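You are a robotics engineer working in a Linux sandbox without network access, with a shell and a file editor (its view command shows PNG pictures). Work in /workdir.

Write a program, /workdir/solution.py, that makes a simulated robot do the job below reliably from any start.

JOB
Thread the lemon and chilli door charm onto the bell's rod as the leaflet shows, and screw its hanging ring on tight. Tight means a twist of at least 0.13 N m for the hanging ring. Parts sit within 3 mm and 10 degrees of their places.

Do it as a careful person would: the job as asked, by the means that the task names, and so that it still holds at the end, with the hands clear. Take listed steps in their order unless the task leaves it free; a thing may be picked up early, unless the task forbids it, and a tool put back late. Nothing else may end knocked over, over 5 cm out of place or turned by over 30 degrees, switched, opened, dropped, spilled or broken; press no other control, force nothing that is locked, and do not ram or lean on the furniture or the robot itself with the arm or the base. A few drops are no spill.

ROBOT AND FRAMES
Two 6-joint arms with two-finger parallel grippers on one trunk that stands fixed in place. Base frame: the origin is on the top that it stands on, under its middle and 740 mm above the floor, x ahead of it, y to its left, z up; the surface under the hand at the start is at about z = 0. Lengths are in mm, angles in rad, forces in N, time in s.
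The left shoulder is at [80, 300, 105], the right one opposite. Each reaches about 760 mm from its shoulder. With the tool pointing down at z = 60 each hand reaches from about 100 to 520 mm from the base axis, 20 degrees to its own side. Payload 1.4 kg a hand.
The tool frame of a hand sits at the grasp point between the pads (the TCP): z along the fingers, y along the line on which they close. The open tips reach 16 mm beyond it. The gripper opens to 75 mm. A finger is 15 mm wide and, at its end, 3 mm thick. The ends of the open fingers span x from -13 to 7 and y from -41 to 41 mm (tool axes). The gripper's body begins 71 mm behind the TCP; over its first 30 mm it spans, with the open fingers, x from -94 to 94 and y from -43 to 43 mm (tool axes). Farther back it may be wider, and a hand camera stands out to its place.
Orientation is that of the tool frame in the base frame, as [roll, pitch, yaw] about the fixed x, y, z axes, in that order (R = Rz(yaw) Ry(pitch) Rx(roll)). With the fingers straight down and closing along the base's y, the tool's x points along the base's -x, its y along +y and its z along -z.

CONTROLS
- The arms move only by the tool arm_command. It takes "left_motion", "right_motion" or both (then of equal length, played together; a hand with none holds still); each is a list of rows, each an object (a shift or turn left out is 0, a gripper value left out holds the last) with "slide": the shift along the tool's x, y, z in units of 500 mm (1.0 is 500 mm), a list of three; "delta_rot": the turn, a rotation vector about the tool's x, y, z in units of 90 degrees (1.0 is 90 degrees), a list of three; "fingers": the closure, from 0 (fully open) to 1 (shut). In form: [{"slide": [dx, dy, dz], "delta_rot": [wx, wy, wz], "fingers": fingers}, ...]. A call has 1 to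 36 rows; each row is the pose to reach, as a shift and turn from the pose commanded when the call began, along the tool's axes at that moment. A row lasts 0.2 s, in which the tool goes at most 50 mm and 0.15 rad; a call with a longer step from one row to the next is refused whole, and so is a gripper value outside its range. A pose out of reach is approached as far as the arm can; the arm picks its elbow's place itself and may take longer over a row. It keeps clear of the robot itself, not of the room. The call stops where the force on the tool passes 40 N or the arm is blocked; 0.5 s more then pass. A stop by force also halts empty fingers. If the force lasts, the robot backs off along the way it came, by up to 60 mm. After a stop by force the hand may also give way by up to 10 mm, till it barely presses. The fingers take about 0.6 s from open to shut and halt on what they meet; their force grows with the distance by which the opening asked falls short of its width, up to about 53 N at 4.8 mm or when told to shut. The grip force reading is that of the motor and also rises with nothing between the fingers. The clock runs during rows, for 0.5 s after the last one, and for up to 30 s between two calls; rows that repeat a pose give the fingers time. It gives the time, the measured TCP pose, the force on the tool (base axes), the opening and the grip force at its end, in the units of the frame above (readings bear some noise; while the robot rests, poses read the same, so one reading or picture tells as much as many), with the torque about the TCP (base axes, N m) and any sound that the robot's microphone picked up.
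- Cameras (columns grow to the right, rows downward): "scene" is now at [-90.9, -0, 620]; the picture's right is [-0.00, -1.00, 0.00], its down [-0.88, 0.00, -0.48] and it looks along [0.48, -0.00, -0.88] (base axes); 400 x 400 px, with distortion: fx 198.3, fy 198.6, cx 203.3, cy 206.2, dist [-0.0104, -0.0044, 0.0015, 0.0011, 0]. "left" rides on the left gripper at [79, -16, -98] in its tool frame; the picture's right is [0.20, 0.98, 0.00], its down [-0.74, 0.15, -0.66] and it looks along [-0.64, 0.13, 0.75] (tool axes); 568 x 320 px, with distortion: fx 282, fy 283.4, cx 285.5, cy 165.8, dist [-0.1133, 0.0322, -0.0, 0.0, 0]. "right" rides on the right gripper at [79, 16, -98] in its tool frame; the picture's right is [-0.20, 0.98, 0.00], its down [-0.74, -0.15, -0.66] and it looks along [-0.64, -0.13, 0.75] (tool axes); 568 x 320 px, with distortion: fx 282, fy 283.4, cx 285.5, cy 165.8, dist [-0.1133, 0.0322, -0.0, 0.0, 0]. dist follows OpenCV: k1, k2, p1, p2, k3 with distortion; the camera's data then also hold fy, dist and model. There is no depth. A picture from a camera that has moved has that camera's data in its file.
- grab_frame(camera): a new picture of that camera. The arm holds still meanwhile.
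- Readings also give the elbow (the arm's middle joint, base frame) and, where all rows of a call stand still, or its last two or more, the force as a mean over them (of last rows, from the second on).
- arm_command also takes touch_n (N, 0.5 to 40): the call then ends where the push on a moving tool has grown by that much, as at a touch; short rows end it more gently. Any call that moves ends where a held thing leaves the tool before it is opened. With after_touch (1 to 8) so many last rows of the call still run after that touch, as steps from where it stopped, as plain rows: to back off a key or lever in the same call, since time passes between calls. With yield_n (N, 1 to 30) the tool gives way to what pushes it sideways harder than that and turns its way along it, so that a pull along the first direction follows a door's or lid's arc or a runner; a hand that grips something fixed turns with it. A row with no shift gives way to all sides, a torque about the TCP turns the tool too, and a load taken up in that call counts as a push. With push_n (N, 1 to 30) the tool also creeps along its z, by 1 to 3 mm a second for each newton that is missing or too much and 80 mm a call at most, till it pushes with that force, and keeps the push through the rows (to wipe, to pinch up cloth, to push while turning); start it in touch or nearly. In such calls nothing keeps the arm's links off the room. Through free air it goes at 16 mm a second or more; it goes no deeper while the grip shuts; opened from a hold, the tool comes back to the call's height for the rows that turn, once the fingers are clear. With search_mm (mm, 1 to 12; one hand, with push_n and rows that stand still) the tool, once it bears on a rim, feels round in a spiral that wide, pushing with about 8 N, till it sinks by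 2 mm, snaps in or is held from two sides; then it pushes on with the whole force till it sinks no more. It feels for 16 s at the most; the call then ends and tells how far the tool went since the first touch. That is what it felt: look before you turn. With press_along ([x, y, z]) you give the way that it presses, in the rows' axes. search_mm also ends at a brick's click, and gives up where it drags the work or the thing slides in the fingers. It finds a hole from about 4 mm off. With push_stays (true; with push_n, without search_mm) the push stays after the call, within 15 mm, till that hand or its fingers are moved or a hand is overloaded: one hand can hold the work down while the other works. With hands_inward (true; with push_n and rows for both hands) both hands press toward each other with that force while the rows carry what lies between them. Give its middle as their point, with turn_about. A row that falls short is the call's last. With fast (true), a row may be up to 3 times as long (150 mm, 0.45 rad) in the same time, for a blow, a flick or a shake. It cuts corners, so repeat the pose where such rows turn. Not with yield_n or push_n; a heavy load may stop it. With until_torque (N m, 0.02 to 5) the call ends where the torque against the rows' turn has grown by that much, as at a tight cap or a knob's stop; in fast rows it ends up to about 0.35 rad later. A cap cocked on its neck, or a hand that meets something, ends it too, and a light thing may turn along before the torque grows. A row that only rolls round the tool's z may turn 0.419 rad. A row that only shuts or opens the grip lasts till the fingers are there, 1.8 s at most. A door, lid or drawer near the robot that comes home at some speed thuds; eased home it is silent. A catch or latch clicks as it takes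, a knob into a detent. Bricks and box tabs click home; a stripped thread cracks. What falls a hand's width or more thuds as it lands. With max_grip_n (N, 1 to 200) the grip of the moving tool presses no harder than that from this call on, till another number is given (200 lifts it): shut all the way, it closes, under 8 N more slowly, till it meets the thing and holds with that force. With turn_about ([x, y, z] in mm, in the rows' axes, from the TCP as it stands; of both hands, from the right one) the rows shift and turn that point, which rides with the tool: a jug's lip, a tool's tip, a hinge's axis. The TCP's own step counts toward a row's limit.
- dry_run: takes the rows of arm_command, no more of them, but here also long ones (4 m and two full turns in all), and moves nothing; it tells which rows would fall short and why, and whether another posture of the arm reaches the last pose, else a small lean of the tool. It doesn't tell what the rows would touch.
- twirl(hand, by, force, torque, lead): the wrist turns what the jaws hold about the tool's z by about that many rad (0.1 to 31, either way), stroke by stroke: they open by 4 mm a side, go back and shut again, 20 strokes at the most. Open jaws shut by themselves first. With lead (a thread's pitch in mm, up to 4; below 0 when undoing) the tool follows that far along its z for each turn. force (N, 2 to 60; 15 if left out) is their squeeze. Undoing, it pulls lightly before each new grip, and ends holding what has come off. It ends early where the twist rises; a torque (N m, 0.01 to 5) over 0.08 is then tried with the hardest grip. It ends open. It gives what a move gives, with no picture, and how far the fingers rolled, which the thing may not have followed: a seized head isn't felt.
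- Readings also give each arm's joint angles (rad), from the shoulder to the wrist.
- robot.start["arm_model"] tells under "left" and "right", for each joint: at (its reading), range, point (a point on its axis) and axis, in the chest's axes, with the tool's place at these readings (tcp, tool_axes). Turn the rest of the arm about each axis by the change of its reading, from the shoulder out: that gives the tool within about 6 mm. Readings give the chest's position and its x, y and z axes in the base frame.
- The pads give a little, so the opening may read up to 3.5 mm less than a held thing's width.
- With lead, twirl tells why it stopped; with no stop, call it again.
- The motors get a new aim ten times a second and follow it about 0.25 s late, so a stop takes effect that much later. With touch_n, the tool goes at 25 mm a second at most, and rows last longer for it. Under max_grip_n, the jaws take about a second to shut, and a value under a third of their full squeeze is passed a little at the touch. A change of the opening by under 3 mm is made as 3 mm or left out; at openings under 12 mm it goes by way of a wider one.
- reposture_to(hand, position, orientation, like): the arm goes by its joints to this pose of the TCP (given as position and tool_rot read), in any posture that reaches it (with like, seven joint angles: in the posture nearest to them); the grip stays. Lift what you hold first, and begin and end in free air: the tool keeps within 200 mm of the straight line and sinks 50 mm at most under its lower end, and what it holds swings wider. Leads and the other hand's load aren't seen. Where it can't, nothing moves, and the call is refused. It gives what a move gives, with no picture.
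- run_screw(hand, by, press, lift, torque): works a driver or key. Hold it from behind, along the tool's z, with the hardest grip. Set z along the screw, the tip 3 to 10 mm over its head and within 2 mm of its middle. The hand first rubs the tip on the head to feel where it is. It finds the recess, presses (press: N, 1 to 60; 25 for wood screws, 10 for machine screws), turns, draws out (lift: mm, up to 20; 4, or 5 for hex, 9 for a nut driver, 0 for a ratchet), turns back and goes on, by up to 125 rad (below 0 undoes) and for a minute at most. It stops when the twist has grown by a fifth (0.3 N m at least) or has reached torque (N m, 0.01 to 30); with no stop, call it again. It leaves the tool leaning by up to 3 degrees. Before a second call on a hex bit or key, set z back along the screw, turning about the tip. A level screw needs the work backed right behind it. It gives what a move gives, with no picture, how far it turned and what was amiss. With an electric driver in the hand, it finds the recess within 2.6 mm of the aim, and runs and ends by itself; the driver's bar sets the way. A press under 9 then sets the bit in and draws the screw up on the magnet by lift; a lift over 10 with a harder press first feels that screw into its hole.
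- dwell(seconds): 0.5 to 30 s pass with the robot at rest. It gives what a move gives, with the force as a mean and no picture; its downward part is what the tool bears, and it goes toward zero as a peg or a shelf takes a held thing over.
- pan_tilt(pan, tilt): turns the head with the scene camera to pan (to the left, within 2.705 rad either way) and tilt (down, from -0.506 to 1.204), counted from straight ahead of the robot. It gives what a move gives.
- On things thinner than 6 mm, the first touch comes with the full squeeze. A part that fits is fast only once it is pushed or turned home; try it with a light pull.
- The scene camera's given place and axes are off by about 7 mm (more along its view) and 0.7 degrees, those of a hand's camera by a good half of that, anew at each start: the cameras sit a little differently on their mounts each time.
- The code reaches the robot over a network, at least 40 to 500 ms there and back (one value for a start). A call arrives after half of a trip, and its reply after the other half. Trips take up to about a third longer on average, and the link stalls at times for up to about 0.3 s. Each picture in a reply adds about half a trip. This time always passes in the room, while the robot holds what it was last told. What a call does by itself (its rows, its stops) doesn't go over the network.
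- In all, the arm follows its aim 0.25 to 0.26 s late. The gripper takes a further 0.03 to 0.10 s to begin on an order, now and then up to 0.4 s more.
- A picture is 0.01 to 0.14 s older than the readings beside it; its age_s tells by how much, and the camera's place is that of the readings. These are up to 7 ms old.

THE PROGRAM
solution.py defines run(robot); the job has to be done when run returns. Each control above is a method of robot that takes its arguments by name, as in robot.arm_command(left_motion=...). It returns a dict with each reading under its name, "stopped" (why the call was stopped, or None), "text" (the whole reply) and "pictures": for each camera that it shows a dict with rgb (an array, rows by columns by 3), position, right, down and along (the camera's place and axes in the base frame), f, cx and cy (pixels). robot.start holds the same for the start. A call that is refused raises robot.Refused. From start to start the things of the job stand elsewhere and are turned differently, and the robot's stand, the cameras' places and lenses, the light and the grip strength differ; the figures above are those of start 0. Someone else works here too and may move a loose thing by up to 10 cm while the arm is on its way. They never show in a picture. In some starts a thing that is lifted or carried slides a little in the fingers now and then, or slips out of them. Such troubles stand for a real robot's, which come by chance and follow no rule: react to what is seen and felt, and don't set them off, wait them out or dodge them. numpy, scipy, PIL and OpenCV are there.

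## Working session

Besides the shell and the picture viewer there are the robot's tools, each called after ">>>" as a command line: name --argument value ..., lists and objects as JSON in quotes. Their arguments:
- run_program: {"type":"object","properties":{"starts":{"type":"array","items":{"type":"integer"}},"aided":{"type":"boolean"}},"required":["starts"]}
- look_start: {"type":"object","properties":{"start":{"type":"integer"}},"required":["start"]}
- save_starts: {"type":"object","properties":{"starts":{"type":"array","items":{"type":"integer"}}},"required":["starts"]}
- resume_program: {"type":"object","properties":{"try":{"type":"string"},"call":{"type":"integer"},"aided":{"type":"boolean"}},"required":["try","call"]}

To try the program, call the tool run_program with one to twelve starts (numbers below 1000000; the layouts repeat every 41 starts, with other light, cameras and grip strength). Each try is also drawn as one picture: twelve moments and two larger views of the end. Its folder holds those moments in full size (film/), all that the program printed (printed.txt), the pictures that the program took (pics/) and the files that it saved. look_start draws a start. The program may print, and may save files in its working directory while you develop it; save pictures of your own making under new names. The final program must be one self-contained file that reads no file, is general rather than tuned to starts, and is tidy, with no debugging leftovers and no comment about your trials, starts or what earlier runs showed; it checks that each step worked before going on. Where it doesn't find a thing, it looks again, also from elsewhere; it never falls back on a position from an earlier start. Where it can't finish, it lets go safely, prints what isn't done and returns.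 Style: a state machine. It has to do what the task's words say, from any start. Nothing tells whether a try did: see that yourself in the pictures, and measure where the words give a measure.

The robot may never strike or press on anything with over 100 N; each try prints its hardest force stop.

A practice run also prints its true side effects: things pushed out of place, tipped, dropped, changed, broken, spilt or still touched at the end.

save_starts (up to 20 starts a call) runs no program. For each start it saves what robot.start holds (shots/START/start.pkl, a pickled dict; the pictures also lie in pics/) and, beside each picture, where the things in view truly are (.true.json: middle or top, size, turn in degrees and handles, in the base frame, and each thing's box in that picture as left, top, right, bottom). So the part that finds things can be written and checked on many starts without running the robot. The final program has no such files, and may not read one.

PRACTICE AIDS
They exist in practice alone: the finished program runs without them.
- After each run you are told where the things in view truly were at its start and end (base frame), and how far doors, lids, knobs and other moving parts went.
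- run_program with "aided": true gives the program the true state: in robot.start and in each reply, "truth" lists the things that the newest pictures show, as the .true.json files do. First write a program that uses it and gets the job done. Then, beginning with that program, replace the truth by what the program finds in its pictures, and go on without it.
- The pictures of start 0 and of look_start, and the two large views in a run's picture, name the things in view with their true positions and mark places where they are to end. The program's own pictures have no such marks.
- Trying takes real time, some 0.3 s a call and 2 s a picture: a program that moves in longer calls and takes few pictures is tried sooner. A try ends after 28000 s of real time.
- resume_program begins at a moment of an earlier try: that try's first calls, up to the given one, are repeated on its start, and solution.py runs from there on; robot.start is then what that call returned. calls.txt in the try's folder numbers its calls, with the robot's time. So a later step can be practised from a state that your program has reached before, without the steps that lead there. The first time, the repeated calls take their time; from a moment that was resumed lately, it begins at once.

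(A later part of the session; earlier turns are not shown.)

```bash
cd /workdir && cat src/85_hands.py src/88_ring.py
```

```text
# ------------------------------------------------------------------------------ handling parts

IN_HAND = (2.5, 0.4, 2.5, 2.5 * DEG, 7 * DEG, 2.5 * DEG)      # spread of a grasp, in tool axes
LOW_SHAKE = np.array([1.0, 1.0, 0.3])


class Hands:
    """Picks parts up, lays them down and threads them."""

    def __init__(self, rig, scout):
        self.rig, self.scout, self.room = rig, scout, rig.room

    def go_down(self, arm, above, near, goal):
        """Lower the tool to a goal close over the table.  Returns by how much it falls short."""
        arm.way_out = [near, above]
        if not self.rig.glide(arm, near, goal, mm=8, shake=LOW_SHAKE):
            raise Setback(f"the {arm.name} hand was stopped on its way down")
        return place(goal) - place(arm.tool())

    def pick(self, part, reach):
        rig, arm, kind = self.rig, reach.arm, part.kind
        rig.park(self.room.other(arm))
        rig.travel(arm, arm.solve(reach.way[0]))
        rig.set_opening(arm, reach.opening)
        view = rig.look(arm).pin()
        body = Body(kind.shapes + kind.mouths, shifted(reach.frame, -0.7 * part.sunk * Z),
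                    (3, 3, 1, 0.005, 0.005, 2 * DEG))
        fit([body], [view], (8, 6, 4, 3, 2))
        shift = body.pose @ inverse(reach.frame)
        if body.support < 0.55 or norm(place(body.pose) - place(body.guess)) > 7:
            self.room.forget(part)
            self.scout.take_stock(view)
            raise Setback(f"the {kind.name} is not where it lay")
        above, near, goal = shift @ reach.way
        miss = self.go_down(arm, above, near, goal)
        if miss[2] < -6:
            self.room.forget(part)
            raise Setback(f"the fingers met something on their way to the {kind.name}")
        if norm(miss) > 0.9:
            rig.glide(arm, shifted(rig.aimed_at(arm), np.clip(miss, -2, 2)), shake=0.6 * LOW_SHAKE)
        rig.grip(arm)
        if not -5 < arm.width - reach.width < 2:
            rig.set_opening(arm, reach.opening)
            self.room.forget(part)
            raise Setback(f"the fingers did not close on the {kind.name}")
        miss = (place(goal) - place(arm.tool())) @ axes(goal)
        arm.grasp = shifted(inverse(goal) @ body.pose, miss * [1, 0, 1])
        arm.load, arm.held_width = part, arm.width
        self.room.loose.remove(part)
        rig.withdraw(arm)
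        self.check_load(arm)

    def check_load(self, arm):
        if arm.width < arm.held_width - 4:
            raise Setback(f"the {arm.load.kind.name} slipped out of the fingers")

    def held_body(self, arm, slide=np.zeros(6)):
        """The held part; the hand's shadow may turn any of it nearly black."""
        kind = arm.load.kind
        shapes = [Shape(lambda rgb, lit=shape.colour: np.maximum(lit(rgb), shade(rgb)),
                        [shape.corners[piece] for piece in shape.pieces]) for shape in kind.shapes]
        spread = np.array(IN_HAND) * ([1, 1, 1, 0.3, 0.12, 0.3] if kind is LEMON else 1)
        return Body(shapes, arm.tool() @ nudged(arm.grasp, slide), spread, axes(arm.tool()))

    def measure_grasp(self, arm):
        """See in the hand's own camera how the part sits in the fingers."""
        self.check_load(arm)
        view, bodies = self.rig.look(arm).pin(), []
        for x, z, pitch in [(0, 0, 0), *itertools.product((-5, 5), (-4, 5), (-0.3, 0, 0.3))]:
            bodies.append(self.held_body(arm, np.array([x, 0, z, 0, pitch, 0])))
            fit(bodies[-1:], [view], (10, 7, 5, 3, 2))
            if bodies[-1].support > 0.75:
                break
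        body = max(bodies, key=lambda body: body.support + 0.15 * (body is bodies[0]))
        if body.support > 0.5:
            arm.grasp = inverse(arm.tool()) @ body.pose
        return body.support

    def headroom(self, arm, tools):
        """How high the lowest spot of the hand and its load is, for each of the tool's poses."""
        balls = moved_balls(tools, np.vstack([moved_balls(arm.grasp, arm.load.kind.balls),
                                              hand_balls(arm.side, arm.width)]))
        return np.min(balls[..., 2] - balls[..., 3], axis=-1)

    def lay_down(self, reach):
        """Bring the held part into light touch with the table, and let go of it."""
        rig, arm, part = self.rig, reach.arm, reach.arm.load
        rig.park(self.room.other(arm))
        rig.travel(arm, arm.solve(reach.way[0]))
        self.measure_grasp(arm)
        above, near, goal = reach.way
        goal = shifted(goal, -self.headroom(arm, goal) * Z)
        self.go_down(arm, above, near, shifted(goal, -3.5 * Z))
        self.check_load(arm)
        part.pose, arm.load = goal @ arm.grasp, None
        self.room.loose.append(part)
        rig.set_opening(arm, reach.opening)
        rig.withdraw(arm)

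    def put_away(self, arm):
        """Lay the held part down on any open spot of the table, as low as the grasp allows."""
        spots = self.room.open_spots(arm.load, 70, unseen=True)
        tools = pose(tool_axes(0, np.arange(-20, 46, 5) * DEG))
        tools = shifted(tools, -self.headroom(arm, tools)[:, None] * Z)
        tool = tools[np.argmin(place(tools @ arm.grasp)[:, 2] + 5 * tools[:, 2, 2])]
        goals = pose(rot(Z, heading(spots - arm.point[0])), spots) @ tool
        above = arm.solve(shifted(goals, (SAFE_HEIGHT + 20) * Z))
        known = cdist(spots, TABLE_SPOTS[self.room.seen]).min(axis=1, initial=1) < 1
        merit = ease(arm, above) + known - norm(spots - place(arm.tool())) / 400
        for height in (8, 40):
            low = arm.solve(shifted(goals, height * Z))
            merit[(self.room.spare(arm, low, arm.width, []) < 0) | (arm.leeway(low) < 0.05)] -= 9
        self.rig.park(self.room.other(arm))
        q = self.rig.first_free(arm, above, merit)
        if q is None:
            raise Setback(f"there is no room to put the {arm.load.kind.name} down")
        way = shifted(arm.tool(q), -np.array([[0], [SAFE_HEIGHT], [SAFE_HEIGHT + 20]]) * Z)
        arm.held_width = arm.width
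        self.lay_down(Reach(arm, None, way, arm.width, arm.width + 16))

    def post_watcher(self, arm, tools):
        """Put the other hand's camera where it sees the rod's top across the own camera's view."""
        rig, watcher = self.rig, self.room.other(arm)
        tip = mapped(self.room.rod, ROD_TOP * Z)
        rig.set_opening(watcher, FULL_OPENING)
        q = rig.viewpoints(watcher, tip, (175, 250), (35, 70), (10, 22), 22, 4000)
        sight = tip - place(watcher.tool(q) @ watcher.lens)
        own = heading(tip - place(tools[0] @ arm.lens))
        points = np.vstack([mapped(tools[0] @ arm.grasp, arm.load.kind.shapes[0].corners[::7]),
                            np.linspace(tip, tip - 20 * Z, 20)])
        merit = (np.abs(np.sin(heading(sight) - own)) - norm(sight) / 400
                 - 1.5 * np.abs(unit(sight)[:, 2] + 0.12)
                 + 3 * rig.would_show(watcher, q, points).mean(axis=1))
        post = rig.first_free(watcher, q, merit, np.vstack([arm.q, arm.solve(tools)]))
        if post is None:
            raise Setback("there is no place from which to watch the rod")
        rig.travel(watcher, post)

    def sight_on_rod(self, arm, doubt):
        """Fit the held part and the rod in both hands' pictures, relative to the holding hand.

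        The doubt is the spread of the rod's known place.
        """
        self.check_load(arm)
        room, watcher = self.room, self.room.other(arm)
        own, side = self.rig.look(arm).pin(), self.rig.look(watcher)
        side.spread, hidden = np.repeat([2, 0.4 * DEG], 3), side.hidden
        hand = [mapped(arm.tool(), piece) for piece in hand_pieces(arm.width)]
        part = self.held_body(arm)
        step = STEPS[len(room.threaded)]
        rod = Body(rod_shapes(min(step.seat - step.kind.half + 8, ROD_TOP - 9)), room.rod,
                   (doubt, doubt, doubt, 0.03 * DEG, 0.03 * DEG, 1e-4))
        for margin, reaches in ((6, (9, 7, 5, 4)), (2, (3, 2, 2))):
            side.hidden = hidden | side.cover(hand, margin)
            side.pose = fit([part, rod], [own, side], reaches)[1]
        self.debug = own, side, part, rod
        if part.support < 0.45 or rod.support < 0.4:
            raise Setback(f"the {arm.load.kind.name} and the rod don't show as expected")
        arm.grasp, room.rod = inverse(arm.tool()) @ part.pose, rod.pose
        return part.pose

    def over_rod(self, arm, top):
        """The tool's pose that holds the part upright over the rod, turned as in top."""
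        spot = mapped(self.room.rod, (ROD_TOP + TIP_GAP + arm.load.kind.half) * Z)
        return pose(axes(top), spot) @ inverse(arm.grasp)

    def line_up(self, arm, descent):
        """Bring the part's hole right over the rod's tip."""
        rig, kind = self.rig, arm.load.kind
        tool = self.over_rod(arm, descent.top)
        # A chilli first waits beside the rod, where it does not hide it.
        asides = np.outer([-24, 24], descent.top[:3, 1]) if kind in CHILLIES else [4 * Z]
        q = arm.solve(shifted(tool, np.vstack([asides, 0 * Z])))
        rig.travel(arm, q[np.argmax(np.minimum(arm.leeway(q), LEEWAY))])
        self.measure_grasp(arm)
        self.post_watcher(arm, shifted(tool, np.linspace(0, -descent.depth, 3)[:, None] * Z))
        self.sight_on_rod(arm, 2.5)
        for _ in range(5):
            wanted = self.over_rod(arm, descent.top)
            rig.glide(arm, nudged(rig.aimed_at(arm), step_between(arm.tool(), wanted)), mm=8,
                      shake=0.9)
            held = self.sight_on_rod(arm, 0.6)
            miss = mapped(held, -kind.half * Z) - mapped(self.room.rod, ROD_TOP * Z)
            upright = angle_between(held[:3, 2], Z) < 2.5 * DEG
            if upright and norm(miss[:2]) < (0.6 if kind is RING else 1.1):
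                return
        if norm(miss[:2]) > 1.3:
            raise Setback(f"the {kind.name} could not be lined up with the rod")

    def lower(self, arm, goal, wiggles=2):
        """Slide the held part down the rod.  Returns whether the hand got down to the goal."""
        for shake in [0.0] + wiggles * [np.array([1.8, 1.8, 0])]:
            if not self.rig.glide(arm, goal, mm=4, shake=shake):
                return False
            if arm.tool()[2, 3] < goal[2, 3] + 4:
                return True
        return False

    def thread(self, arm, descent):
        """Lower the lined-up part down the rod, and let go of it."""
        rig, part, top = self.rig, arm.load, self.rig.aimed_at(arm)
        arm.way_out = [top]
        to_seat = (top @ arm.grasp)[2, 3] - STEPS[len(self.room.threaded)].seat
        depth = min(descent.depth, to_seat - 1)
        if not self.lower(arm, shifted(top, -min(depth, TIP_GAP + 8) * Z)):
            raise Setback(f"the {part.kind.name} did not go over the rod's tip")
        if depth > TIP_GAP + 8:
            self.lower(arm, shifted(top, -depth * Z))
        rig.set_opening(arm, arm.held_width + LET_GO + 1)
        self.hand_over_to_rod(arm)
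        rig.withdraw(arm)

    def hand_over_to_rod(self, arm):
        """Note that the part which was held should now sit on the rod."""
        part, arm.load = arm.load, None
        yaw = self.room.yaw_of(arm.tool() @ arm.grasp)
        part.pose = self.room.on_rod(STEPS[len(self.room.threaded)].seat, yaw)
        self.room.threaded.append(part)

    def push_down(self, reach):
        """Take a part that is stuck on the rod, and slide it down."""
        rig, arm = self.rig, reach.arm
        above, taken, seated = reach.way
        rig.park(self.room.other(arm))
        rig.set_opening(arm, reach.opening)
        rig.travel(arm, arm.solve(above))
        arm.way_out = [above]
        if not self.lower(arm, taken, 0):
            raise Setback(f"the {arm.name} hand was stopped on its way down")
        rig.grip(arm)
        try:
            self.lower(arm, seated)
        finally:
            rig.set_opening(arm, reach.opening)
        rig.withdraw(arm)

    def nudge(self, arm, way):
        """Push a threaded chilli round; the way's last two poses lead off it."""
        rig = self.rig
        rig.park(self.room.other(arm))
        rig.grip(arm)
        rig.travel(arm, arm.solve(way[0]))
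        arm.way_out = [way[1], way[0]]
        if not (rig.glide(arm, way[1], mm=6, shake=0.9) and rig.glide(arm, *way[2:-2], mm=3)):
            raise Setback(f"the {arm.name} hand was stopped on its way to the chilli")
        arm.way_out = list(way[-2:])
        rig.withdraw(arm)
        rig.set_opening(arm, FULL_OPENING)
# ------------------------------------------------------------------------------ screwing

class Screwing:
    """Turns the threaded ring by its eye, up to a quarter of a turn at a stroke.

    The bell stands loose in the block.  Once the ring is seated, the whole charm turns with it,
    unless the bell is pressed down hard enough to hold against the twist.
    """

    TILT, OPENING, SWEEP = 50 * DEG, 45.0, 45 * DEG
    PAD = np.array([0, 0, 7.0])       # deep enough for the eye's rim not to roll off the fingers
    LIGHT_N, HARDEST_GRIP_N = 2.5, 200

    def __init__(self, rig):
        self.rig, self.room = rig, rig.room
        self.arm, self.middle = self.best_stand()
        self.azimuth = None           # the hand's, while it is at the ring
        self.idle_twist = []          # what the arm's friction alone makes the twist read
        self.run = 0.0                # how far the ring has been screwed on

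    @property
    def ring(self):
        return self.room.threaded[-1]

    @property
    def chilli(self):
        return self.room.threaded[-2]

    def eye(self):
        return mapped(self.ring.pose, EYE_MIDDLE)

    def tools(self, azimuth):
        R = tool_axes(azimuth, self.TILT)
        return pose(R, self.eye() - turned(R, self.PAD))

    def commands(self, arm, azimuth, push):
        return arm.pushing(arm.solve(self.tools(azimuth)), self.eye(), np.multiply.outer(push, -Z))

    def best_stand(self):
        """The arm, and the azimuth round which its strokes have the most room."""
        options = []
        for arm, aside in itertools.product(self.room.arms, np.arange(-20, 21, 10) * DEG):
            middle = heading(self.eye() - arm.point[0]) + aside
            azimuth = middle + np.linspace(-1.15, 1.15, 7) * self.SWEEP
            q = arm.solve(self.tools(azimuth))
            if self.room.spare(arm, q, self.OPENING, [self.ring]).min() > 0:
                pressing = self.commands(arm, azimuth, np.full(7, 16.0))
                merit = ease(arm, q).min() + ease(arm, pressing, -1).min() - abs(aside)
                options.append((merit, arm, middle))
        merit, arm, middle = max(options, key=lambda option: option[0], default=(-np.inf, 0, 0))
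        if not np.isfinite(merit):
            raise Setback("neither hand has room to turn the ring")
        return arm, middle

    def go_to(self, azimuth, shake=0.0):
        """Bring the open fingers round the ring's eye, from the given side."""
        rig, arm = self.rig, self.arm
        if not arm.way_out:
            rig.park(self.room.other(arm))
            rig.set_opening(arm, self.OPENING)
            rig.travel(arm, arm.solve(self.stand_off(azimuth)), shake=0)
            self.azimuth = azimuth
        count = int(abs(azimuth - self.azimuth) / (7.5 * DEG)) + 2
        arm.way_out = [self.stand_off(azimuth)]
        way = self.tools(np.linspace(self.azimuth, azimuth, count))
        if not rig.glide(arm, *way, mm=10, rad=0.14, shake=shake):
            raise Setback(f"the {arm.name} hand was stopped on its way to the ring")
        self.azimuth = azimuth

    def stand_off(self, azimuth):
        return shifted(self.tools(azimuth) @ pose(p=-25 * Z), 20 * Z)

    def grip_azimuth(self, way=-1):
        """From where the fingers meet the eye squarely, for a stroke in the given way (+ or -)."""
        ideal = self.middle - way * (self.SWEEP - 38 * DEG)
        return ideal + wrap(4 * (heading(self.ring.pose[:3, 0]) - ideal)) / 4

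    def lies_for_tightening(self):
        """Whether the next stroke is a long one, with the fingers on the eye's faces."""
        azimuth = self.grip_azimuth()
        return (abs(np.cos(heading(self.ring.pose[:3, 0]) - azimuth)) > 0.7
                and azimuth > self.middle + 25 * DEG)

    def sight(self):
        """Measure ring and top chilli from three sides; returns how far the charm has turned."""
        room, views = self.room, []
        before = room.yaw_of(self.chilli.pose)
        for aside in (-self.SWEEP, 0, self.SWEEP):
            self.go_to(self.middle + aside)
            views.append(self.rig.look(self.arm))
        for part, count in ((self.ring, 18), (self.chilli, 36)):
            seen = find_on_rod(views, room, part.kind, [part.pose[2, 3]],
                               np.arange(count) * 10 * DEG)
            if seen.score < (0.5 if part is self.ring else 0.3):
                raise Setback(f"the {part.kind.name} does not show at the rod's top")
            if part is self.ring:
                room.move_block(shifted(room.block, place(seen.pose - room.rod) * [1, 1, 0]))
            part.pose = seen.pose
            for view in views:
                view.hide(part.kind.shapes, part.pose)
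        turn = wrap(room.yaw_of(self.chilli.pose) - before)
        for part in room.threaded[:-2]:
            part.pose = about(place(room.rod), rot(Z, turn)) @ part.pose
        return turn

    def gap_below(self):
        """The gap between the ring's foot and the top chilli."""
        return (self.ring.pose - self.chilli.pose)[2, 3] - RING.half - self.chilli.kind.half

    def sweep(self, azimuth, pushes):
        """Turn the gripping hand to an azimuth while its push goes from one force to another."""
        count = int(max(abs(azimuth - self.azimuth) / (5 * DEG), np.ptp(pushes) / 2)) + 1
        way, push = (np.linspace(a, b, count + 1)[1:] for a, b in ((self.azimuth, azimuth), pushes))
        if not self.rig.play(self.arm, self.commands(self.arm, way, push)):
            raise Setback(f"the stroke was stopped: {self.rig.stop}")
        self.azimuth, self.arm.way_out = azimuth, [self.stand_off(azimuth)]

    def stroke(self, angle, push=LIGHT_N):
        """Grip the eye, press and turn it by an angle or as far as the arm goes.

        Returns the twist as it read at the end of the turn, and how far the charm turned along.
        """
        rig, arm, way = self.rig, self.arm, np.sign(angle)
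        start = self.grip_azimuth(way)
        angle = way * min(abs(angle), self.SWEEP + way * (self.middle - start))
        self.go_to(start, shake=0.9)
        rig.grip(arm, self.HARDEST_GRIP_N)
        try:
            if arm.width < 2:
                raise Setback("the fingers did not close on the ring")
            self.sweep(start, (0, push))
            self.sweep(start + angle, (push, push))
            twist = (arm.torque + np.cross(place(arm.tool()) - self.eye(), arm.force) / 1000)[2]
            self.sweep(start + angle, (push, 0))
        finally:
            rig.set_opening(arm, self.OPENING)
        self.run -= angle
        return twist, self.sight()
```

```bash
cd /workdir && cat src/90_job.py; cat mk.sh build.py; ls dev
```

```text
# ------------------------------------------------------------------------------ the job

class State(enum.Enum):
    SURVEY = enum.auto()              # find the big things from the head
    CALIBRATE = enum.auto()           # find the arms' errors by looking at the block
    FIND = enum.auto()                # find and measure the next part, and plan its way
    PICK = enum.auto()
    LAY_DOWN = enum.auto()            # put it where it can be taken better
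    LINE_UP = enum.auto()
    THREAD = enum.auto()
    CHECK = enum.auto()               # see how it sits on the rod
    PUSH_DOWN = enum.auto()           # free a part that is stuck above its seat
    STRAIGHTEN = enum.auto()          # turn the threaded chillies as the leaflet shows them
    RUN_DOWN = enum.auto()            # screw the ring down till it is seated
    TIGHTEN = enum.auto()
    SQUARE_UP = enum.auto()           # turn the charm on till it faces as it did
    RECOVER = enum.auto()
    GIVE_UP = enum.auto()
    CLEAR = enum.auto()               # take the hands away
    DONE = enum.auto()


class Job:
    """The state machine.  Each state is a method that returns the next state."""

    HEAD_POSES = [(0, 1.07), (0.25, 1.0), (-0.25, 1.0), (0, 0.85)]
    MOST_SETBACKS, MOST_STRAIGHTENINGS, MOST_STROKES = 24, 20, 30
    MOST_ASKEW = 5 * DEG

    def __init__(self, robot):
        self.rig = Rig(robot)
        self.room, self.scout = self.rig.room, Scout(self.rig)
        self.hands = Hands(self.rig, self.scout)
        self.count = 0                # steps whose part has been seen in its place
        self.setbacks = 0             # failures and detours since the last progress
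        self.straightenings = 0
        self.failed = None            # the state that met the last setback
        self.last_seen = None         # where the present part was laid down or lost
        self.planner = self.part = self.reach = self.descent = self.screwing = None
        self.direct = False           # whether the present grip is meant for threading
        self.facing = None            # the top chilli's yaw before the ring was turned
        self.tight = False
        self.remarks = []

    def run(self):
        state = State.SURVEY
        while state is not State.DONE:
            try:
                state = getattr(self, state.name.lower())()
            except Setback as setback:
                print(f"{state.name}: {setback}")
                self.setbacks += 1
                if state is not State.RECOVER:
                    self.failed = state
                state = State.RECOVER
            if self.setbacks > self.MOST_SETBACKS:
                self.setbacks, state = 0, State.GIVE_UP

    @property
    def step(self):
        return STEPS[self.count]

    def survey(self):
        rig, room = self.rig, self.room
        if self.setbacks:
            rig.turn_head(*self.HEAD_POSES[self.setbacks % len(self.HEAD_POSES)])
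        find_furniture(rig.look_from_head(), room, rig.rng)
        room.choose_parking()
        for arm in room.arms:
            rig.park(arm)
        find_furniture(rig.look_from_head(), room, rig.rng)
        if (room.board is None or room.tray is None) and self.setbacks < 3:
            raise Setback("the board or the tray is not in sight")
        return State.CALIBRATE

    def calibrate(self):
        rig, room, sightings = self.rig, self.room, []
        for arm in room.arms:
            rig.park(room.other(arm))
            sightings += filter(None, [sight_fingers(rig, arm)])
            visited, wanted = [], len(sightings) + 6
            while len(sightings) < wanted:
                q = block_viewpoint(rig, arm, visited)
                if q is None or len(visited) == 10:
                    raise Setback(f"the {arm.name} hand's camera does not find the block")
                visited.append(q)
                rig.travel(arm, q)
                sightings += filter(None, [sight_block(rig, arm)])
                if len(sightings) > wanted - 6:
                    misfits = calibrate(room, sightings)
        if np.median(misfits) > 8:
            raise Setback("the sightings of the block do not agree")
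        views = [s.view for s in sightings if s.q is not None]
        for s in sightings:
            if s.q is not None:
                s.view.pose, s.view.spread = s.arm.tool(s.q) @ s.arm.lens, View.SPREAD
        refine_furniture(views, room, rig.rng)
        self.setbacks = room.caution = 0
        return State.FIND

    def find(self):
        room, kind = self.room, self.step.kind
        if self.planner is None or self.planner.step is not self.step:
            self.planner = Planner(room, self.step)
        planner = self.planner
        home = room.tray if kind in CHILLIES else room.board
        near = place(room.block if home is None else home)
        parts = self.scout.search(kind, near if self.last_seen is None else self.last_seen)
        parts.sort(key=lambda part: -planner.pick_for_rod(part)[0])
        for part in parts:
            self.part = self.scout.inspect(part)
            self.reach = planner.pick_for_rod(self.part)[1]
            self.direct = self.reach is not None and self.reach.cost < 3
            if self.direct:
                return State.PICK
            for slack in (0, 0.35, 0.7, 1, 1.3):
                self.reach = planner.pick_for_table(self.part, slack)[1]
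                if self.reach:
                    return State.PICK
        raise Setback(f"no {kind.name} can be taken as it lies")

    def pick(self):
        self.hands.pick(self.part, self.reach)
        self.hands.measure_grasp(self.reach.arm)
        return State.LINE_UP if self.direct else State.LAY_DOWN

    def lay_down(self):
        arm, part, planner = self.reach.arm, self.part, self.planner
        _, reach = planner.set_down(arm, part, inverse(arm.grasp), self.reach.width,
                                    planner.rest_places(part))
        if reach:
            self.hands.lay_down(reach)
        else:
            self.hands.put_away(arm)
        self.last_seen = place(part.pose)
        self.setbacks += 1
        return State.FIND

    def line_up(self):
        arm = self.reach.arm
        self.descent = self.planner.descent(arm, inverse(arm.grasp), self.reach.width, 0.01)
        if self.descent.top is None:
            return State.LAY_DOWN
        self.hands.line_up(arm, self.descent)
        return State.THREAD

    def thread(self):
        self.hands.thread(self.reach.arm, self.descent)
        if self.screwing:
            self.screwing.run = 0.0
        return State.CHECK

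    def check(self):
        room, step = self.room, self.step
        seen = self.scout.inspect_rod(step, self.reach.arm)
        if seen is None:
            room.threaded.pop()
            room.seen[:], self.last_seen = False, place(room.rod)
            raise Setback(f"the {step.kind.name} is not on the rod")
        self.part = room.threaded[-1] = seen
        if seen.pose[2, 3] > step.seat + 5:
            return State.PUSH_DOWN
        self.count, self.last_seen = self.count + 1, None
        if step.kind is RING:
            return State.STRAIGHTEN
        self.setbacks = room.caution = 0
        askew = abs(self.turn_wanted(step, seen)) > self.MOST_ASKEW
        return State.STRAIGHTEN if askew else State.FIND

    def turn_wanted(self, step, part):
        return 0.0 if step.yaw is None else wrap(step.yaw - self.room.yaw_of(part.pose))

    def push_down(self):
        reach = self.planner.regrip(self.part)
        if reach is None:
            raise Setback(f"the {self.part.kind.name} can't be reached on the rod")
        self.hands.push_down(reach)
        self.setbacks += 1
        return State.CHECK

    def straighten(self):
        """Nudge the lowest chilli that is askew; those above it may ride along."""
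        onward = State.FIND if self.count < len(STEPS) else State.RUN_DOWN
        self.straightenings += 1
        if self.straightenings > self.MOST_STRAIGHTENINGS:
            self.remarks.append("the chillies may not all be turned as the leaflet shows")
            return onward
        for step, part in self.scout.inspect_chillies(self.reach.arm):
            turn = np.clip(self.turn_wanted(step, part), -35 * DEG, 35 * DEG)
            if abs(turn) > self.MOST_ASKEW:
                self.hands.nudge(*plan_nudge(self.room, part, turn))
                part.pose = part.pose @ pose(rot(Z, turn))
                return State.STRAIGHTEN
        return onward

    def run_down(self):
        screwing = self.screwing = self.screwing or Screwing(self.rig)
        screwing.sight()
        if self.facing is None:
            self.facing = self.room.yaw_of(screwing.chilli.pose)
        for _ in range(self.MOST_STROKES):
            twist, turn = screwing.stroke(-np.pi)
            if turn > -12 * DEG:
                screwing.idle_twist.append(twist)
            elif screwing.run > 4 * np.pi or screwing.gap_below() < 1.5:
                return State.TIGHTEN
            else:
                for _ in range(4):
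                    screwing.stroke(np.pi)
                raise Setback("the ring bound before it was down")
        raise Setback("the ring does not run down its thread")

    def tighten(self):
        screwing = self.screwing
        for push in (15, 18, 20):
            for _ in range(3):
                if not screwing.lies_for_tightening():
                    screwing.stroke(-np.pi, 0.5)
            twist, turn = screwing.stroke(-np.pi, push)
            twist -= np.median(screwing.idle_twist or [0.12])
            if turn < -15 * DEG and twist > 1.3 * TIGHT_NM:
                self.tight = True
                return State.SQUARE_UP
        raise Setback(f"the ring took a twist of only {twist:.2f} N m")

    def square_up(self):
        screwing = self.screwing
        if not screwing.arm.way_out:
            screwing.sight()
        for strokes in range(10):
            turn = wrap(self.facing + RING_DRAG - self.room.yaw_of(screwing.chilli.pose))
            if abs(turn) < (2 + strokes / 4) * DEG:
                return State.CLEAR
            screwing.stroke(turn - 2 * np.pi * (turn > 20 * DEG), 0.5)
        raise Setback("the charm does not turn to face as it did")

    def recover(self):
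        """Get the hands out of close quarters, and go on from what is in them and on the rod."""
        rig, room = self.rig, self.room
        if self.failed in (State.SURVEY, State.CALIBRATE):
            return State.SURVEY
        for arm in room.arms:
            if arm.load and arm.width < 2:
                self.note_loss(arm)
            rig.withdraw(arm)
        for arm in room.arms:
            if arm.load and arm.width > arm.held_width - 4 and self.setbacks % 3:
                self.hands.measure_grasp(arm)
                return State.LINE_UP if self.direct else State.LAY_DOWN
            if arm.load:
                self.hands.put_away(arm)
                self.last_seen = place(self.part.pose)
        if self.tight:
            return State.SQUARE_UP
        self.count = min(self.count, len(STEPS) - 1)
        return State.CHECK if len(room.threaded) > self.count else State.FIND

    def note_loss(self, arm):
        """A part that slipped out lies anywhere below, or on the rod if it was lost over it."""
        self.last_seen = place(arm.tool() @ arm.grasp) * [1, 1, 0]
        self.room.seen[:] = False
        if norm(self.last_seen - place(self.room.rod)) < 12:
            self.rig.set_opening(arm, arm.held_width + LET_GO + 1)
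            self.hands.hand_over_to_rod(arm)
        arm.load = None

    def give_up(self):
        for arm in self.room.arms:
            if arm.load:
                with contextlib.suppress(Setback):
                    self.hands.put_away(arm)
        self.remarks += [f"step {number}, the {step.kind.name}, is not on the rod"
                         for number, step in enumerate(STEPS, 1)
                         if number > len(self.room.threaded)]
        self.remarks.append("the charm is turned askew" if self.tight else "the ring is not tight")
        return State.CLEAR

    def clear(self):
        for arm in self.room.arms if self.room.block is not None else []:
            try:
                self.rig.park(arm)
            except Setback as setback:
                self.remarks.append(f"a hand may not be clear: {setback}")
        for remark in self.remarks:
            print("Not done:", remark)
        if not self.remarks:
            print("The charm is threaded and its ring is tight.")
        return State.DONE


def run(robot):
    Job(robot).run()
#!/bin/sh
# dev build; optional argument: the RESUME tuple
cd /workdir; { echo "RESUME=${1:-None}"; tail -n +2 dev/j.py; } > dev/jr.py; python build.py jr; python -c "import solution"
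import glob,sys
def source(): return '\n\n\n'.join(open(f).read().strip('\n') for f in sorted(glob.glob('/workdir/src/*.py')))+'\n'
if __name__=='__main__':
    s=source(); open('/workdir/dev/S.py','w').write(s)
    if len(sys.argv)>1:
        if sys.argv[1]=='final': open('/workdir/solution.py','w').write(s)
        else: open('/workdir/solution.py','w').write(s+'\n\n'+open('/workdir/dev/hooks.py').read()+'\n\n'+open(f'/workdir/dev/{sys.argv[1]}.py').read())
S.py
__pycache__
allq.pkl
cal.py
cal2.py
cal3.pkl
cal3.py
cal_start10.pkl
cal_start4.pkl
ch.pkl
chv.pkl
close10.pkl
col.py
d.py
e1.py
e2.py
e3.py
e4.py
ed.py
hooks.py
j.py
jr.py
k1.py
kin.py
leaf.py
leafref.png
leafres.pkl
lg.py
lib.py
m0.png
m12.png
m6.png
mont.py
realfail.pkl
realfail2.pkl
ring10.pkl
rings.pkl
sight.pkl
sm.py
t1.py
t10.out
t10.py
t10a.txt
t10b.txt
t11.py
t12.py
t13.py
t14.py
t15.py
t16.py
t2.py
t20.py
t21.py
t3.py
t4.py
t5.py
t6.py
t7.py
t8.py
t9.py
tab.py
toolviews.pkl
tr.py
u1.py
u10.py
u11.py
u12.py
u13.py
u14.py
u2.py
u3.py
u4.py
u5.py
u6.py
u7.py
u8.py
u9.py
v.png
v2.png
v3.png
views.py
w1.png
w1.py
w2.py
w3.py
w4.py
w5.py
why.py
x_ring.py
```

```bash
cd /workdir/dev && cat lg.py hooks.py j.py w2.py sm.py; python lg.py 038_start251 326 333
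```

```text
from d import *
import sys
run,a,b=sys.argv[1],int(sys.argv[2]),int(sys.argv[3]); base=int(sys.argv[4]) if len(sys.argv)>4 else 0
L=load(run)
for i,(n,k,x) in enumerate(L['log'],1+base):
    if a<=i<=b:
        if n!='arm_command': print(i,n,k); continue
        h='left' if 'left_motion' in k else 'right'; r=k[h+'_motion']
        print(i,h,len(r),'f',r[-1].get('fingers',''),'d',(np.array(r[-1].get('slide',[0,0,0]))*500).round(1),'p',x[h+'_position'],'w',x[h+'_width'],'g',x[h+'_gripper_force'],'F',x[h+'_wrist_force'],'T',x[h+'_wrist_torque'],(x['stopped'] or '')[:60],{a:v for a,v in x.items() if 'sound' in a or 'heard' in a} or '')
import re, pickle, time, traceback, sys
np.set_printoptions(precision=2, suppress=True, linewidth=170)
import builtins
def print(*a,**k):
    with open('dev.txt','a') as f: builtins.print(*a,file=f)
    if a and re.match('The charm|calls|Traceback',str(a[0])): builtins.print(*a)
class Recorder:
    def __init__(s, robot): s._r=robot; s.start=robot.start; s.Refused=robot.Refused; s.log=[]; s.truth={}; s.t=0; s.base=0; s.last=[]; s.reply={}; s.see(robot.start)
    def see(s, r):
        s.t=r.get('t',s.t)
        if r.get('truth'): s.last=r['truth']
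    def __getattr__(s, n):
        f=getattr(s._r,n)
        def g(**k):
            r=f(**k); s.log.append((n,k,{a:b for a,b in r.items() if a not in('text',) or n!='arm_command' or r.get('stopped') or 'sound' in b or 'heard' in b})); s.see(r); s.reply=r
            if re.search('thud|crack|click|heard|sound',r.get('text','')): print('   HEARD',len(s.log)+s.base,re.findall('.{0,40}(?:thud|crack|click|heard|sound).{0,40}',r['text'])[:1])
            return r
        return g
    def th(s,name): return [t for t in s.last if t['name']==name]
    def ths(s,*names): return ' | '.join(f"{t['name'].split()[-1]} {t['centre']} y{t['yaw']} t{t['tilt']}" for n in names for t in s.th(n))
    def save(s):
        for n,k,x in s.log:
            for p in (x.get('pictures') or {}).values():
                if n=='grab_frame' and p['rgb'].ndim==3: p['rgb']=cv2.imencode('.jpg',p['rgb'],[cv2.IMWRITE_JPEG_QUALITY,98,cv2.IMWRITE_JPEG_SAMPLING_FACTOR,cv2.IMWRITE_JPEG_SAMPLING_FACTOR_444])[1]
            if n!='grab_frame': x.pop('pictures',None)
        pickle.dump(dict(start=s.start,log=s.log),open('log.pkl','wb'))
def recorded(f):
    def run(robot):
        r=Recorder(robot); t=time.time()
        try: f(r)
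        except Exception: print(traceback.format_exc()[-1500:])
        finally: r.save(); print('calls',len(r.log),'t',r.t,'real',round(time.time()-t),'cpu',round(time.process_time()))
    return run
NAMES={'coal bead':'coal bead','lemon':'resin lemon','green chilli':'resin chilli','red chilli':'resin chilli','hanging ring':'hanging ring'}
CENTRE={'coal bead':[0,0,0],'lemon':[0,0,0],'green chilli':[3.6,2.,0],'red chilli':[3.6,2.,0],'hanging ring':[0,0,14.6]}
def versus(robot,kind,T):
    c=mapped(T,CENTRE[kind.name]); ts=robot.th(NAMES[kind.name]) if hasattr(robot,'last') else []
    if not ts: return f'{kind.name[:5]} {c.round(0)} ?'
    t=min(ts,key=lambda t:norm(c-t['centre'])); s=f"{kind.name[:5]} {c.round(0)} err {(c-t['centre']).round(1)} tilt {angle_between(T[:3,2],Z)/DEG:.0f}/{t['tilt']}"
    return s+('' if kind.round else f" yaw {wrap(heading(T[:3,0])-t['yaw']*DEG)/DEG:.0f}")
def azt(T): return f"az{wrap(heading(T[:3,1])-np.pi/2)/DEG:.0f} t{np.arctan2(-T[2,0],-T[2,2])/DEG:.0f} r{np.arcsin(T[2,1])/DEG:.0f}"
def snapshot(rig,tag,extra=None):
    P=lambda p:(p.kind.name,p.pose,p.score); room=rig.room
    d=dict(extra=extra,start=rig.first,gains=rig.gains,room={k:getattr(room,k) for k in('block','rod','board','tray','leaflet','seen')},loose=[P(p) for p in room.loose],threaded=[P(p) for p in room.threaded],
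           arms=[dict(cal=a.calibration,load=a.load and P(a.load),**{k:getattr(a,k) for k in('aim','read','q','width','grasp','held_width','way_out')}) for a in rig.arms])
    pickle.dump(d,open(f'state_{tag}.pkl','wb'))
def restore(robot,f,base=0):
    d=pickle.load(open(f,'rb')); robot.start=d['start']; robot.base=base; rig=Rig(robot); rig.first=d['start']; rig.extra=d.get('extra'); K={k.name:k for k in KINDS}; P=lambda p:Part(K[p[0]],p[1],p[2])
    vars(rig.room).update(d['room']); rig.room.loose=[P(p) for p in d['loose']]; rig.room.threaded=[P(p) for p in d['threaded']]
    for a,s in zip(rig.arms,d['arms']): a.set_calibration(s.pop('cal')); l=s.pop('load'); a.load=l and P(l); vars(a).update(s)
    rig.room.choose_parking()
    return rig
def quick(robot,k):
    rig=Rig(robot); rig.first=robot.start; room=rig.room; import json,glob
    T={t['name']:t for f in glob.glob(f'/workdir/shots/{k}/pics/*.true.json') for t in json.load(open(f))['things']}
    F=lambda n:pose(rot(Z,T[n]['yaw']*DEG),[*T[n]['centre'][:2],0])
    room.block=room.rod=F('threading block'); room.board=F('lemon board'); room.tray=F('chilli tray'); room.leaflet=F('charm leaflet')
    for a,c in zip(rig.arms,pickle.load(open(f'/workdir/dev/cal_start{k}.pkl','rb'))): a.set_calibration(c)
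    return rig
def draw(view,items,at=None,r=None,px=400,gam=.8):
    im=(255*np.clip(view.image*.6,0,1)**gam).astype(np.uint8); im[view.hidden>0]=im[view.hidden>0]*[1,.8,1]
    c=view.pixels(np.array(at,float)); rr=r*view.scale(np.array(at,float)); k=px/(2*rr); o=c-rr
    im=cv2.warpAffine(im,np.array([[k,0,(.5-o[0])*k-.5],[0,k,(.5-o[1])*k-.5]]),(px,px),flags=cv2.INTER_CUBIC)
    for shapes,T in items:
        for sh in shapes:
            p,u,n=view.outline(sh,T)
            if not len(p): continue
            m,c=view.edges(u,n,sh.colour,2)
            for a,cc,mm in zip((u-o+.5)*k-.5,c,m): cv2.circle(im,tuple(int(v) for v in np.rint(a*4)),3,(0,255,255) if cc>.25 and abs(mm)<1.2 else (255,0,255),-1,cv2.LINE_AA,2)
    return np.ascontiguousarray(im[::-1,::-1,::-1])
SHEET=[]
def sheet(ims,label='',cols=6):
    for im in ims: cv2.putText(im,f'{len(SHEET)} {label}',(3,13),0,.45,(0,0,255),1); SHEET.append(im)
    o=SHEET+[SHEET[0]*0]*(-len(SHEET)%cols)
    for j in range(0,len(o),24): cv2.imwrite(f'sheet{j//24}.png',np.vstack([np.hstack(o[i:i+cols]) for i in range(j,min(j+24,len(o)),cols)]))
def watch(cls,name,after):
    f=getattr(cls,name)
    def g(s,*a,**k):
        try: r=f(s,*a,**k)
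        except Setback as e:
            try: after(s,None,*a,**k)
            except Exception: pass
            raise
        after(s,r,*a,**k); return r
    setattr(cls,name,g)
def _sight(s,r,arm,*a):
    own,side,part,rod=s.debug; tip=mapped(rod.pose,ROD_TOP*Z); k=arm.load.kind
    print('   sight',f'{part.support:.2f} {rod.support:.2f}',part.matched.round(),rod.matched.round(),'miss',(mapped(part.pose,-k.half*Z)-tip).round(1),'lean',(part.pose[:2,2]/DEG).round(1),'tip',tip.round(1))
    if r is None or min(part.support,rod.support)<.7: sheet([draw(v,[(b.shapes,b.pose) for b in(part,rod)],(tip+place(part.pose))/2,55 if k in(GREEN,RED) else 45,280) for v in(own,side)],k.name[:5])
watch(Hands,'sight_on_rod',_sight)
RESUME=None   # (try, tag, call)
import os
def _log(job,name):
    f=getattr(Job,name)
    def g(s):
        R=s.rig.robot; t,c=R.t,time.process_time()
        try: r=f(s)
        except Setback as e:
            if name=='find': snapshot(s.rig,len(R.log)+R.base,dict(state='FIND',arm=s.reach and s.reach.arm.name,**{k:getattr(s,k) for k in('count','facing','tight','last_seen')}))
            print(f'{R.t:5.0f} #{len(R.log)+R.base} {name} FAILED',*[f'{a.name[0]} w{a.width} F{a.force} q{a.q}' for a in s.rig.arms if s.rig.stop and a.name in s.rig.stop],{k:v for k,v in R.reply.items() if 'sound' in k or 'heard' in k} or ''); raise
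        room=s.room; x=''
        if name=='calibrate': x=f'{place(room.block)} '+' '.join(str((a.calibration[:6]/DEG).round(1)) for a in room.arms)+f' board {room.board is not None and place(room.board).round()} tray {room.tray is not None and place(room.tray).round()} leaf {place(room.leaflet).round()}'
        if name=='find': q=s.reach; x=f'{versus(R,s.part.kind,s.part.pose)} {s.part.score:.2f} {q.arm.name} {azt(q.way[-1])} w{q.width:.0f}+{q.opening-q.width:.0f}'
        if name=='pick': a=s.reach.arm; x=f'w {a.width} {versus(R,s.part.kind,a.tool()@a.grasp)}'
        if name=='line_up' and r is State.THREAD: x=f'{azt(s.reach.arm.tool())} depth {s.descent.depth:.0f}'
        if name=='check': p=room.threaded[-1]; x=f'{versus(R,p.kind,p.pose)} {p.score:.2f} z {p.pose[2,3]:.1f} yaw {room.yaw_of(p.pose)/DEG:.1f} {R.ths("bell rod")}'
        print(f'{R.t:5.0f} #{len(R.log)+R.base} {name} [{R.t-t:.0f}s cpu {time.process_time()-c:.0f}] {x}')
        if name in('calibrate','check','run_down','tighten','lay_down','find'):
            tag=len(R.log)+R.base; snapshot(s.rig,tag,dict(state='FIND' if name=='find' else r.name,arm=s.reach and s.reach.arm.name,**{k:getattr(s,k) for k in('count','facing','tight','last_seen')}))
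        return r
    setattr(Job,name,g)
for _s in State:
    if _s is not State.DONE: _log(Job,_s.name.lower())
def _ring(s,r):
    R=s.rig.robot; t=(R.th('hanging ring') or [None])[0]; C=sorted(R.th('resin chilli'),key=lambda t:-t['centre'][2]); B=(R.th('bell rod') or [None])[0]
    print(f'   ring {s.ring.pose[2,3]-6.5:.1f} gap {s.gap_below():.1f} yaw {heading(s.ring.pose[:3,0])/DEG:.0f} xy {place(s.ring.pose)[:2].round(1)} chilli {heading(s.chilli.pose[:3,0])/DEG:.0f} turn {r and round(r/DEG)} {SC[-2:]}',*(['|',t['foot_top_z'][0],t['yaw'],t['tilt'],[int(c['yaw']) for c in C],B and B['yaw']] if t else []))
watch(Screwing,'sight',_ring)
watch(Screwing,'stroke',lambda s,r,*a:print(f'   = stroke {np.round(a,2)} twist {r and round(r[0],2)} w {WID}',WID.clear() or ''))
WID=[]; watch(Screwing,'sweep',lambda s,r,*a:WID.extend(([] if WID else [f'az{(s.azimuth-s.middle)/DEG:.0f}'])+[s.arm.width]))
def _stack(s,r,*a):
    R=s.rig.robot; C=sorted(R.th('resin chilli'),key=lambda t:t['centre'][2]); b=heading(s.room.block[:3,0])/DEG
    print('   stack',[round(wrap(s.room.yaw_of(p.pose)-st.yaw)/DEG) for st,p in r or []],SC[-5:],'true',[round(wrap((c['yaw']+2-b)*DEG-st.yaw)/DEG) for c,st in zip([c for c in C if c['centre'][2]>120],STEPS[2:7])],R.ths('hanging ring'))
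watch(Scout,'inspect_chillies',_stack)
watch(Hands,'nudge',lambda s,r,arm,way:print('   nudge',arm.name,azt(way[3]),mapped(way[3],12*Z).round()))
_fr=find_on_rod
def find_on_rod(views,room,kind,heights,yaws):
    p=_fr(views,room,kind,heights,yaws)
    if len(heights)>1 or p is None or p.score<.42: sheet([draw(view,[(kind.shapes,p.pose)] if p else [],mapped(room.rod,heights[0]*Z),62,280) for view in views],f'{kind.name[:5]} {p and round(p.score,2)}')
    SC.append(p and round(float(p.score),2))
    return p
SC=[]
_bf=best_fit
def best_fit(kind,guesses,views,*a):
    p=_bf(kind,guesses,views,*a)
    if len(views)>1 and (kind is RING or p.score<.75 or p.roll()): sheet([draw(v,[(kind.shapes,p.pose)],p.balls()[:,:3].mean(0),55 if kind in CHILLIES else 40,280) for v in views[-2:]],f'insp {p.score:.2f}')
    return p
@recorded
def run(robot):
    if not RESUME: job=Job(robot); job.rig.first=robot.start; exec(open('/workdir/dev/x.py').read() if os.path.exists('/workdir/dev/x.py') else '',dict(globals(),job=job)); return job.run()
    rig=restore(robot,f'/workdir/runs/{RESUME[0]}/state_{RESUME[1]}.pkl',RESUME[2]); job=Job(robot); job.rig=rig; job.room=rig.room; job.scout=Scout(rig); job.hands=Hands(rig,job.scout)
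    d=dict(rig.extra or {}); d.update(RESUME[3] if len(RESUME)>3 else {}); first=State[d.pop('state')]; a=d.pop('arm'); job.reach=a and Reach(rig.arms[a=='right'],None,None,None,None); vars(job).update(d)
    if first in(State.TIGHTEN,State.SQUARE_UP): job.screwing=Screwing(rig); rig.withdraw(job.screwing.arm); job.screwing.sight()
    job.survey=lambda:first
    if os.path.exists('/workdir/dev/x.py'): exec(open('/workdir/dev/x.py').read(),dict(globals(),job=job))
    job.run()
from d import *
class Rb:
    def __init__(s,st): s.start=st
def restore(run,tag):
    d=pickle.load(open(f'/workdir/runs/{run}/state_{tag}.pkl','rb')); rig=Rig(Rb(d['start'])); K={k.name:k for k in KINDS}; P=lambda p:Part(K[p[0]],p[1],p[2])
    vars(rig.room).update(d['room']); rig.room.loose=[P(p) for p in d['loose']]; rig.room.threaded=[P(p) for p in d['threaded']]
    for a,s in zip(rig.arms,d['arms']): a.set_calibration(s.pop('cal')); l=s.pop('load'); a.load=l and P(l); vars(a).update(s)
    if hasattr(rig.room,'choose_parking'): rig.room.choose_parking()
    return rig
def at(run,call):
    import re
    tags=sorted(int(re.findall(r'state_(\d+)',f)[0]) for f in glob.glob(f'/workdir/runs/{run}/state_*')); rig=restore(run,max(t for t in tags if t<=call)); L=load(run)
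    x=[x for n,k,x in L['log'][:call] if n=='arm_command'][-1]
    for a in rig.arms: a.note(x)
    return rig,L
if __name__=='__main__':
  for run,call,i in [('036_start208',53,0),('036_start208',410,0),('036_start223',315,1),('036_start208',429,0),('036_start208',439,0),('036_start208',478,0)]:
    rig,L=at(run,call); a=rig.arms[i]; room=rig.room
    B=arm_balls(a,a.q[None],as_read=True); T=arm_balls(a,a.q[None])
    print(run,call,'robot gap',room.robot_gap(a,B,room.other(a).q),'cam',(B[0,-1,:3]-a.point[0]*[1,1,0]).round(),'wall',(mapped(inverse(room.block),T[0,:,:3])[:,1]+T[0,:,3]).max().round())
    foot=pose(p=a.point[0]*[1,1,0]); print('   foot',[(slab_gap(foot,np.array(h),t,B[0,:,:3])-B[0,:,3])[5:].min().round() for h,t in [([38,102],22),([42,48],70),([38,102],67)]],'mast',(np.hypot(B[0,:,0]+15,B[0,:,1])-50-B[0,:,3]).min().round())
"""summary of runs: setbacks with the line before, and the end"""
import os,sys,glob,re
for d in sorted(glob.glob(f'/workdir/runs/{sys.argv[1]}_start*'),key=lambda d:int(d.split('start')[1])):
    k=int(d.split('start')[1])
    if len(sys.argv)>2 and str(k) not in sys.argv[2:]: continue
    L=open(d+('/dev.txt' if os.path.exists(d+'/dev.txt') else '/printed.txt')).read().splitlines(); print('==',k,'layout',k%41,'lay_downs',sum(' lay_down [' in l for l in L),'nudges',sum(' nudge ' in l for l in L),'pushes',sum(' push_down' in l for l in L),L[-1] if L else ''); last=None; n=0
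    for i,l in enumerate(L):
        if re.match('[A-Z_]+: |Not done|Traceback|[A-Za-z]*Error|   HEARD',l):
            if l==last: n+=1; continue
            if n: print('     x',n+1); n=0
            if not l.startswith('Not done: step') or not last.startswith('Not done: step'): print('  ',(L[i-1].split()+['',''])[1] if 'FAILED' in L[i-1] else '',l[:130])
            last=l
    if n: print('     x',n+1)
326 right 17 f  d [-11.8 164.2  14.6] p [216.7, 81.9, 232.9] w 16.0 g 22.3 F [-0.6, 1.2, -0.2] T [0.0, 0.01, 0.01]  
327 grab_frame {'camera': 'right'}
328 left 1 f 0.0 d [0 0 0] p [220.8, 490.8, 170.6] w 74.6 g 0.0 F [0.3, -0.5, 0.1] T [0.02, -0.01, 0.04]  
329 left 17 f  d [ 173.9 -157.9 -216.1] p [179.7, 200.9, 292.1] w 74.6 g 0.0 F [1.6, 1.4, 3.0] T [0.06, 0.05, -0.07]  
330 left 16 f  d [ 28.4 -59.9  11.4] p [162.9, 195.9, 298.8] w 74.6 g 0.1 F [-0.7, -0.7, 4.0] T [0.07, 0.1, 0.02]  
331 right 17 f  d [ 213.5 -243.7 -166.2] p [414.9, -224.6, 255.2] w 16.0 g 22.7 F [-0.9, 0.4, -3.4] T [0.02, -0.07, -0.08]  
332 right 17 f  d [ 261.4 -204.3  -79.5] p [222.7, -492.2, 171.7] w 16.0 g 22.5 F [3.2, -1.7, 1.7] T [-0.08, -0.02, -0.09]  
```

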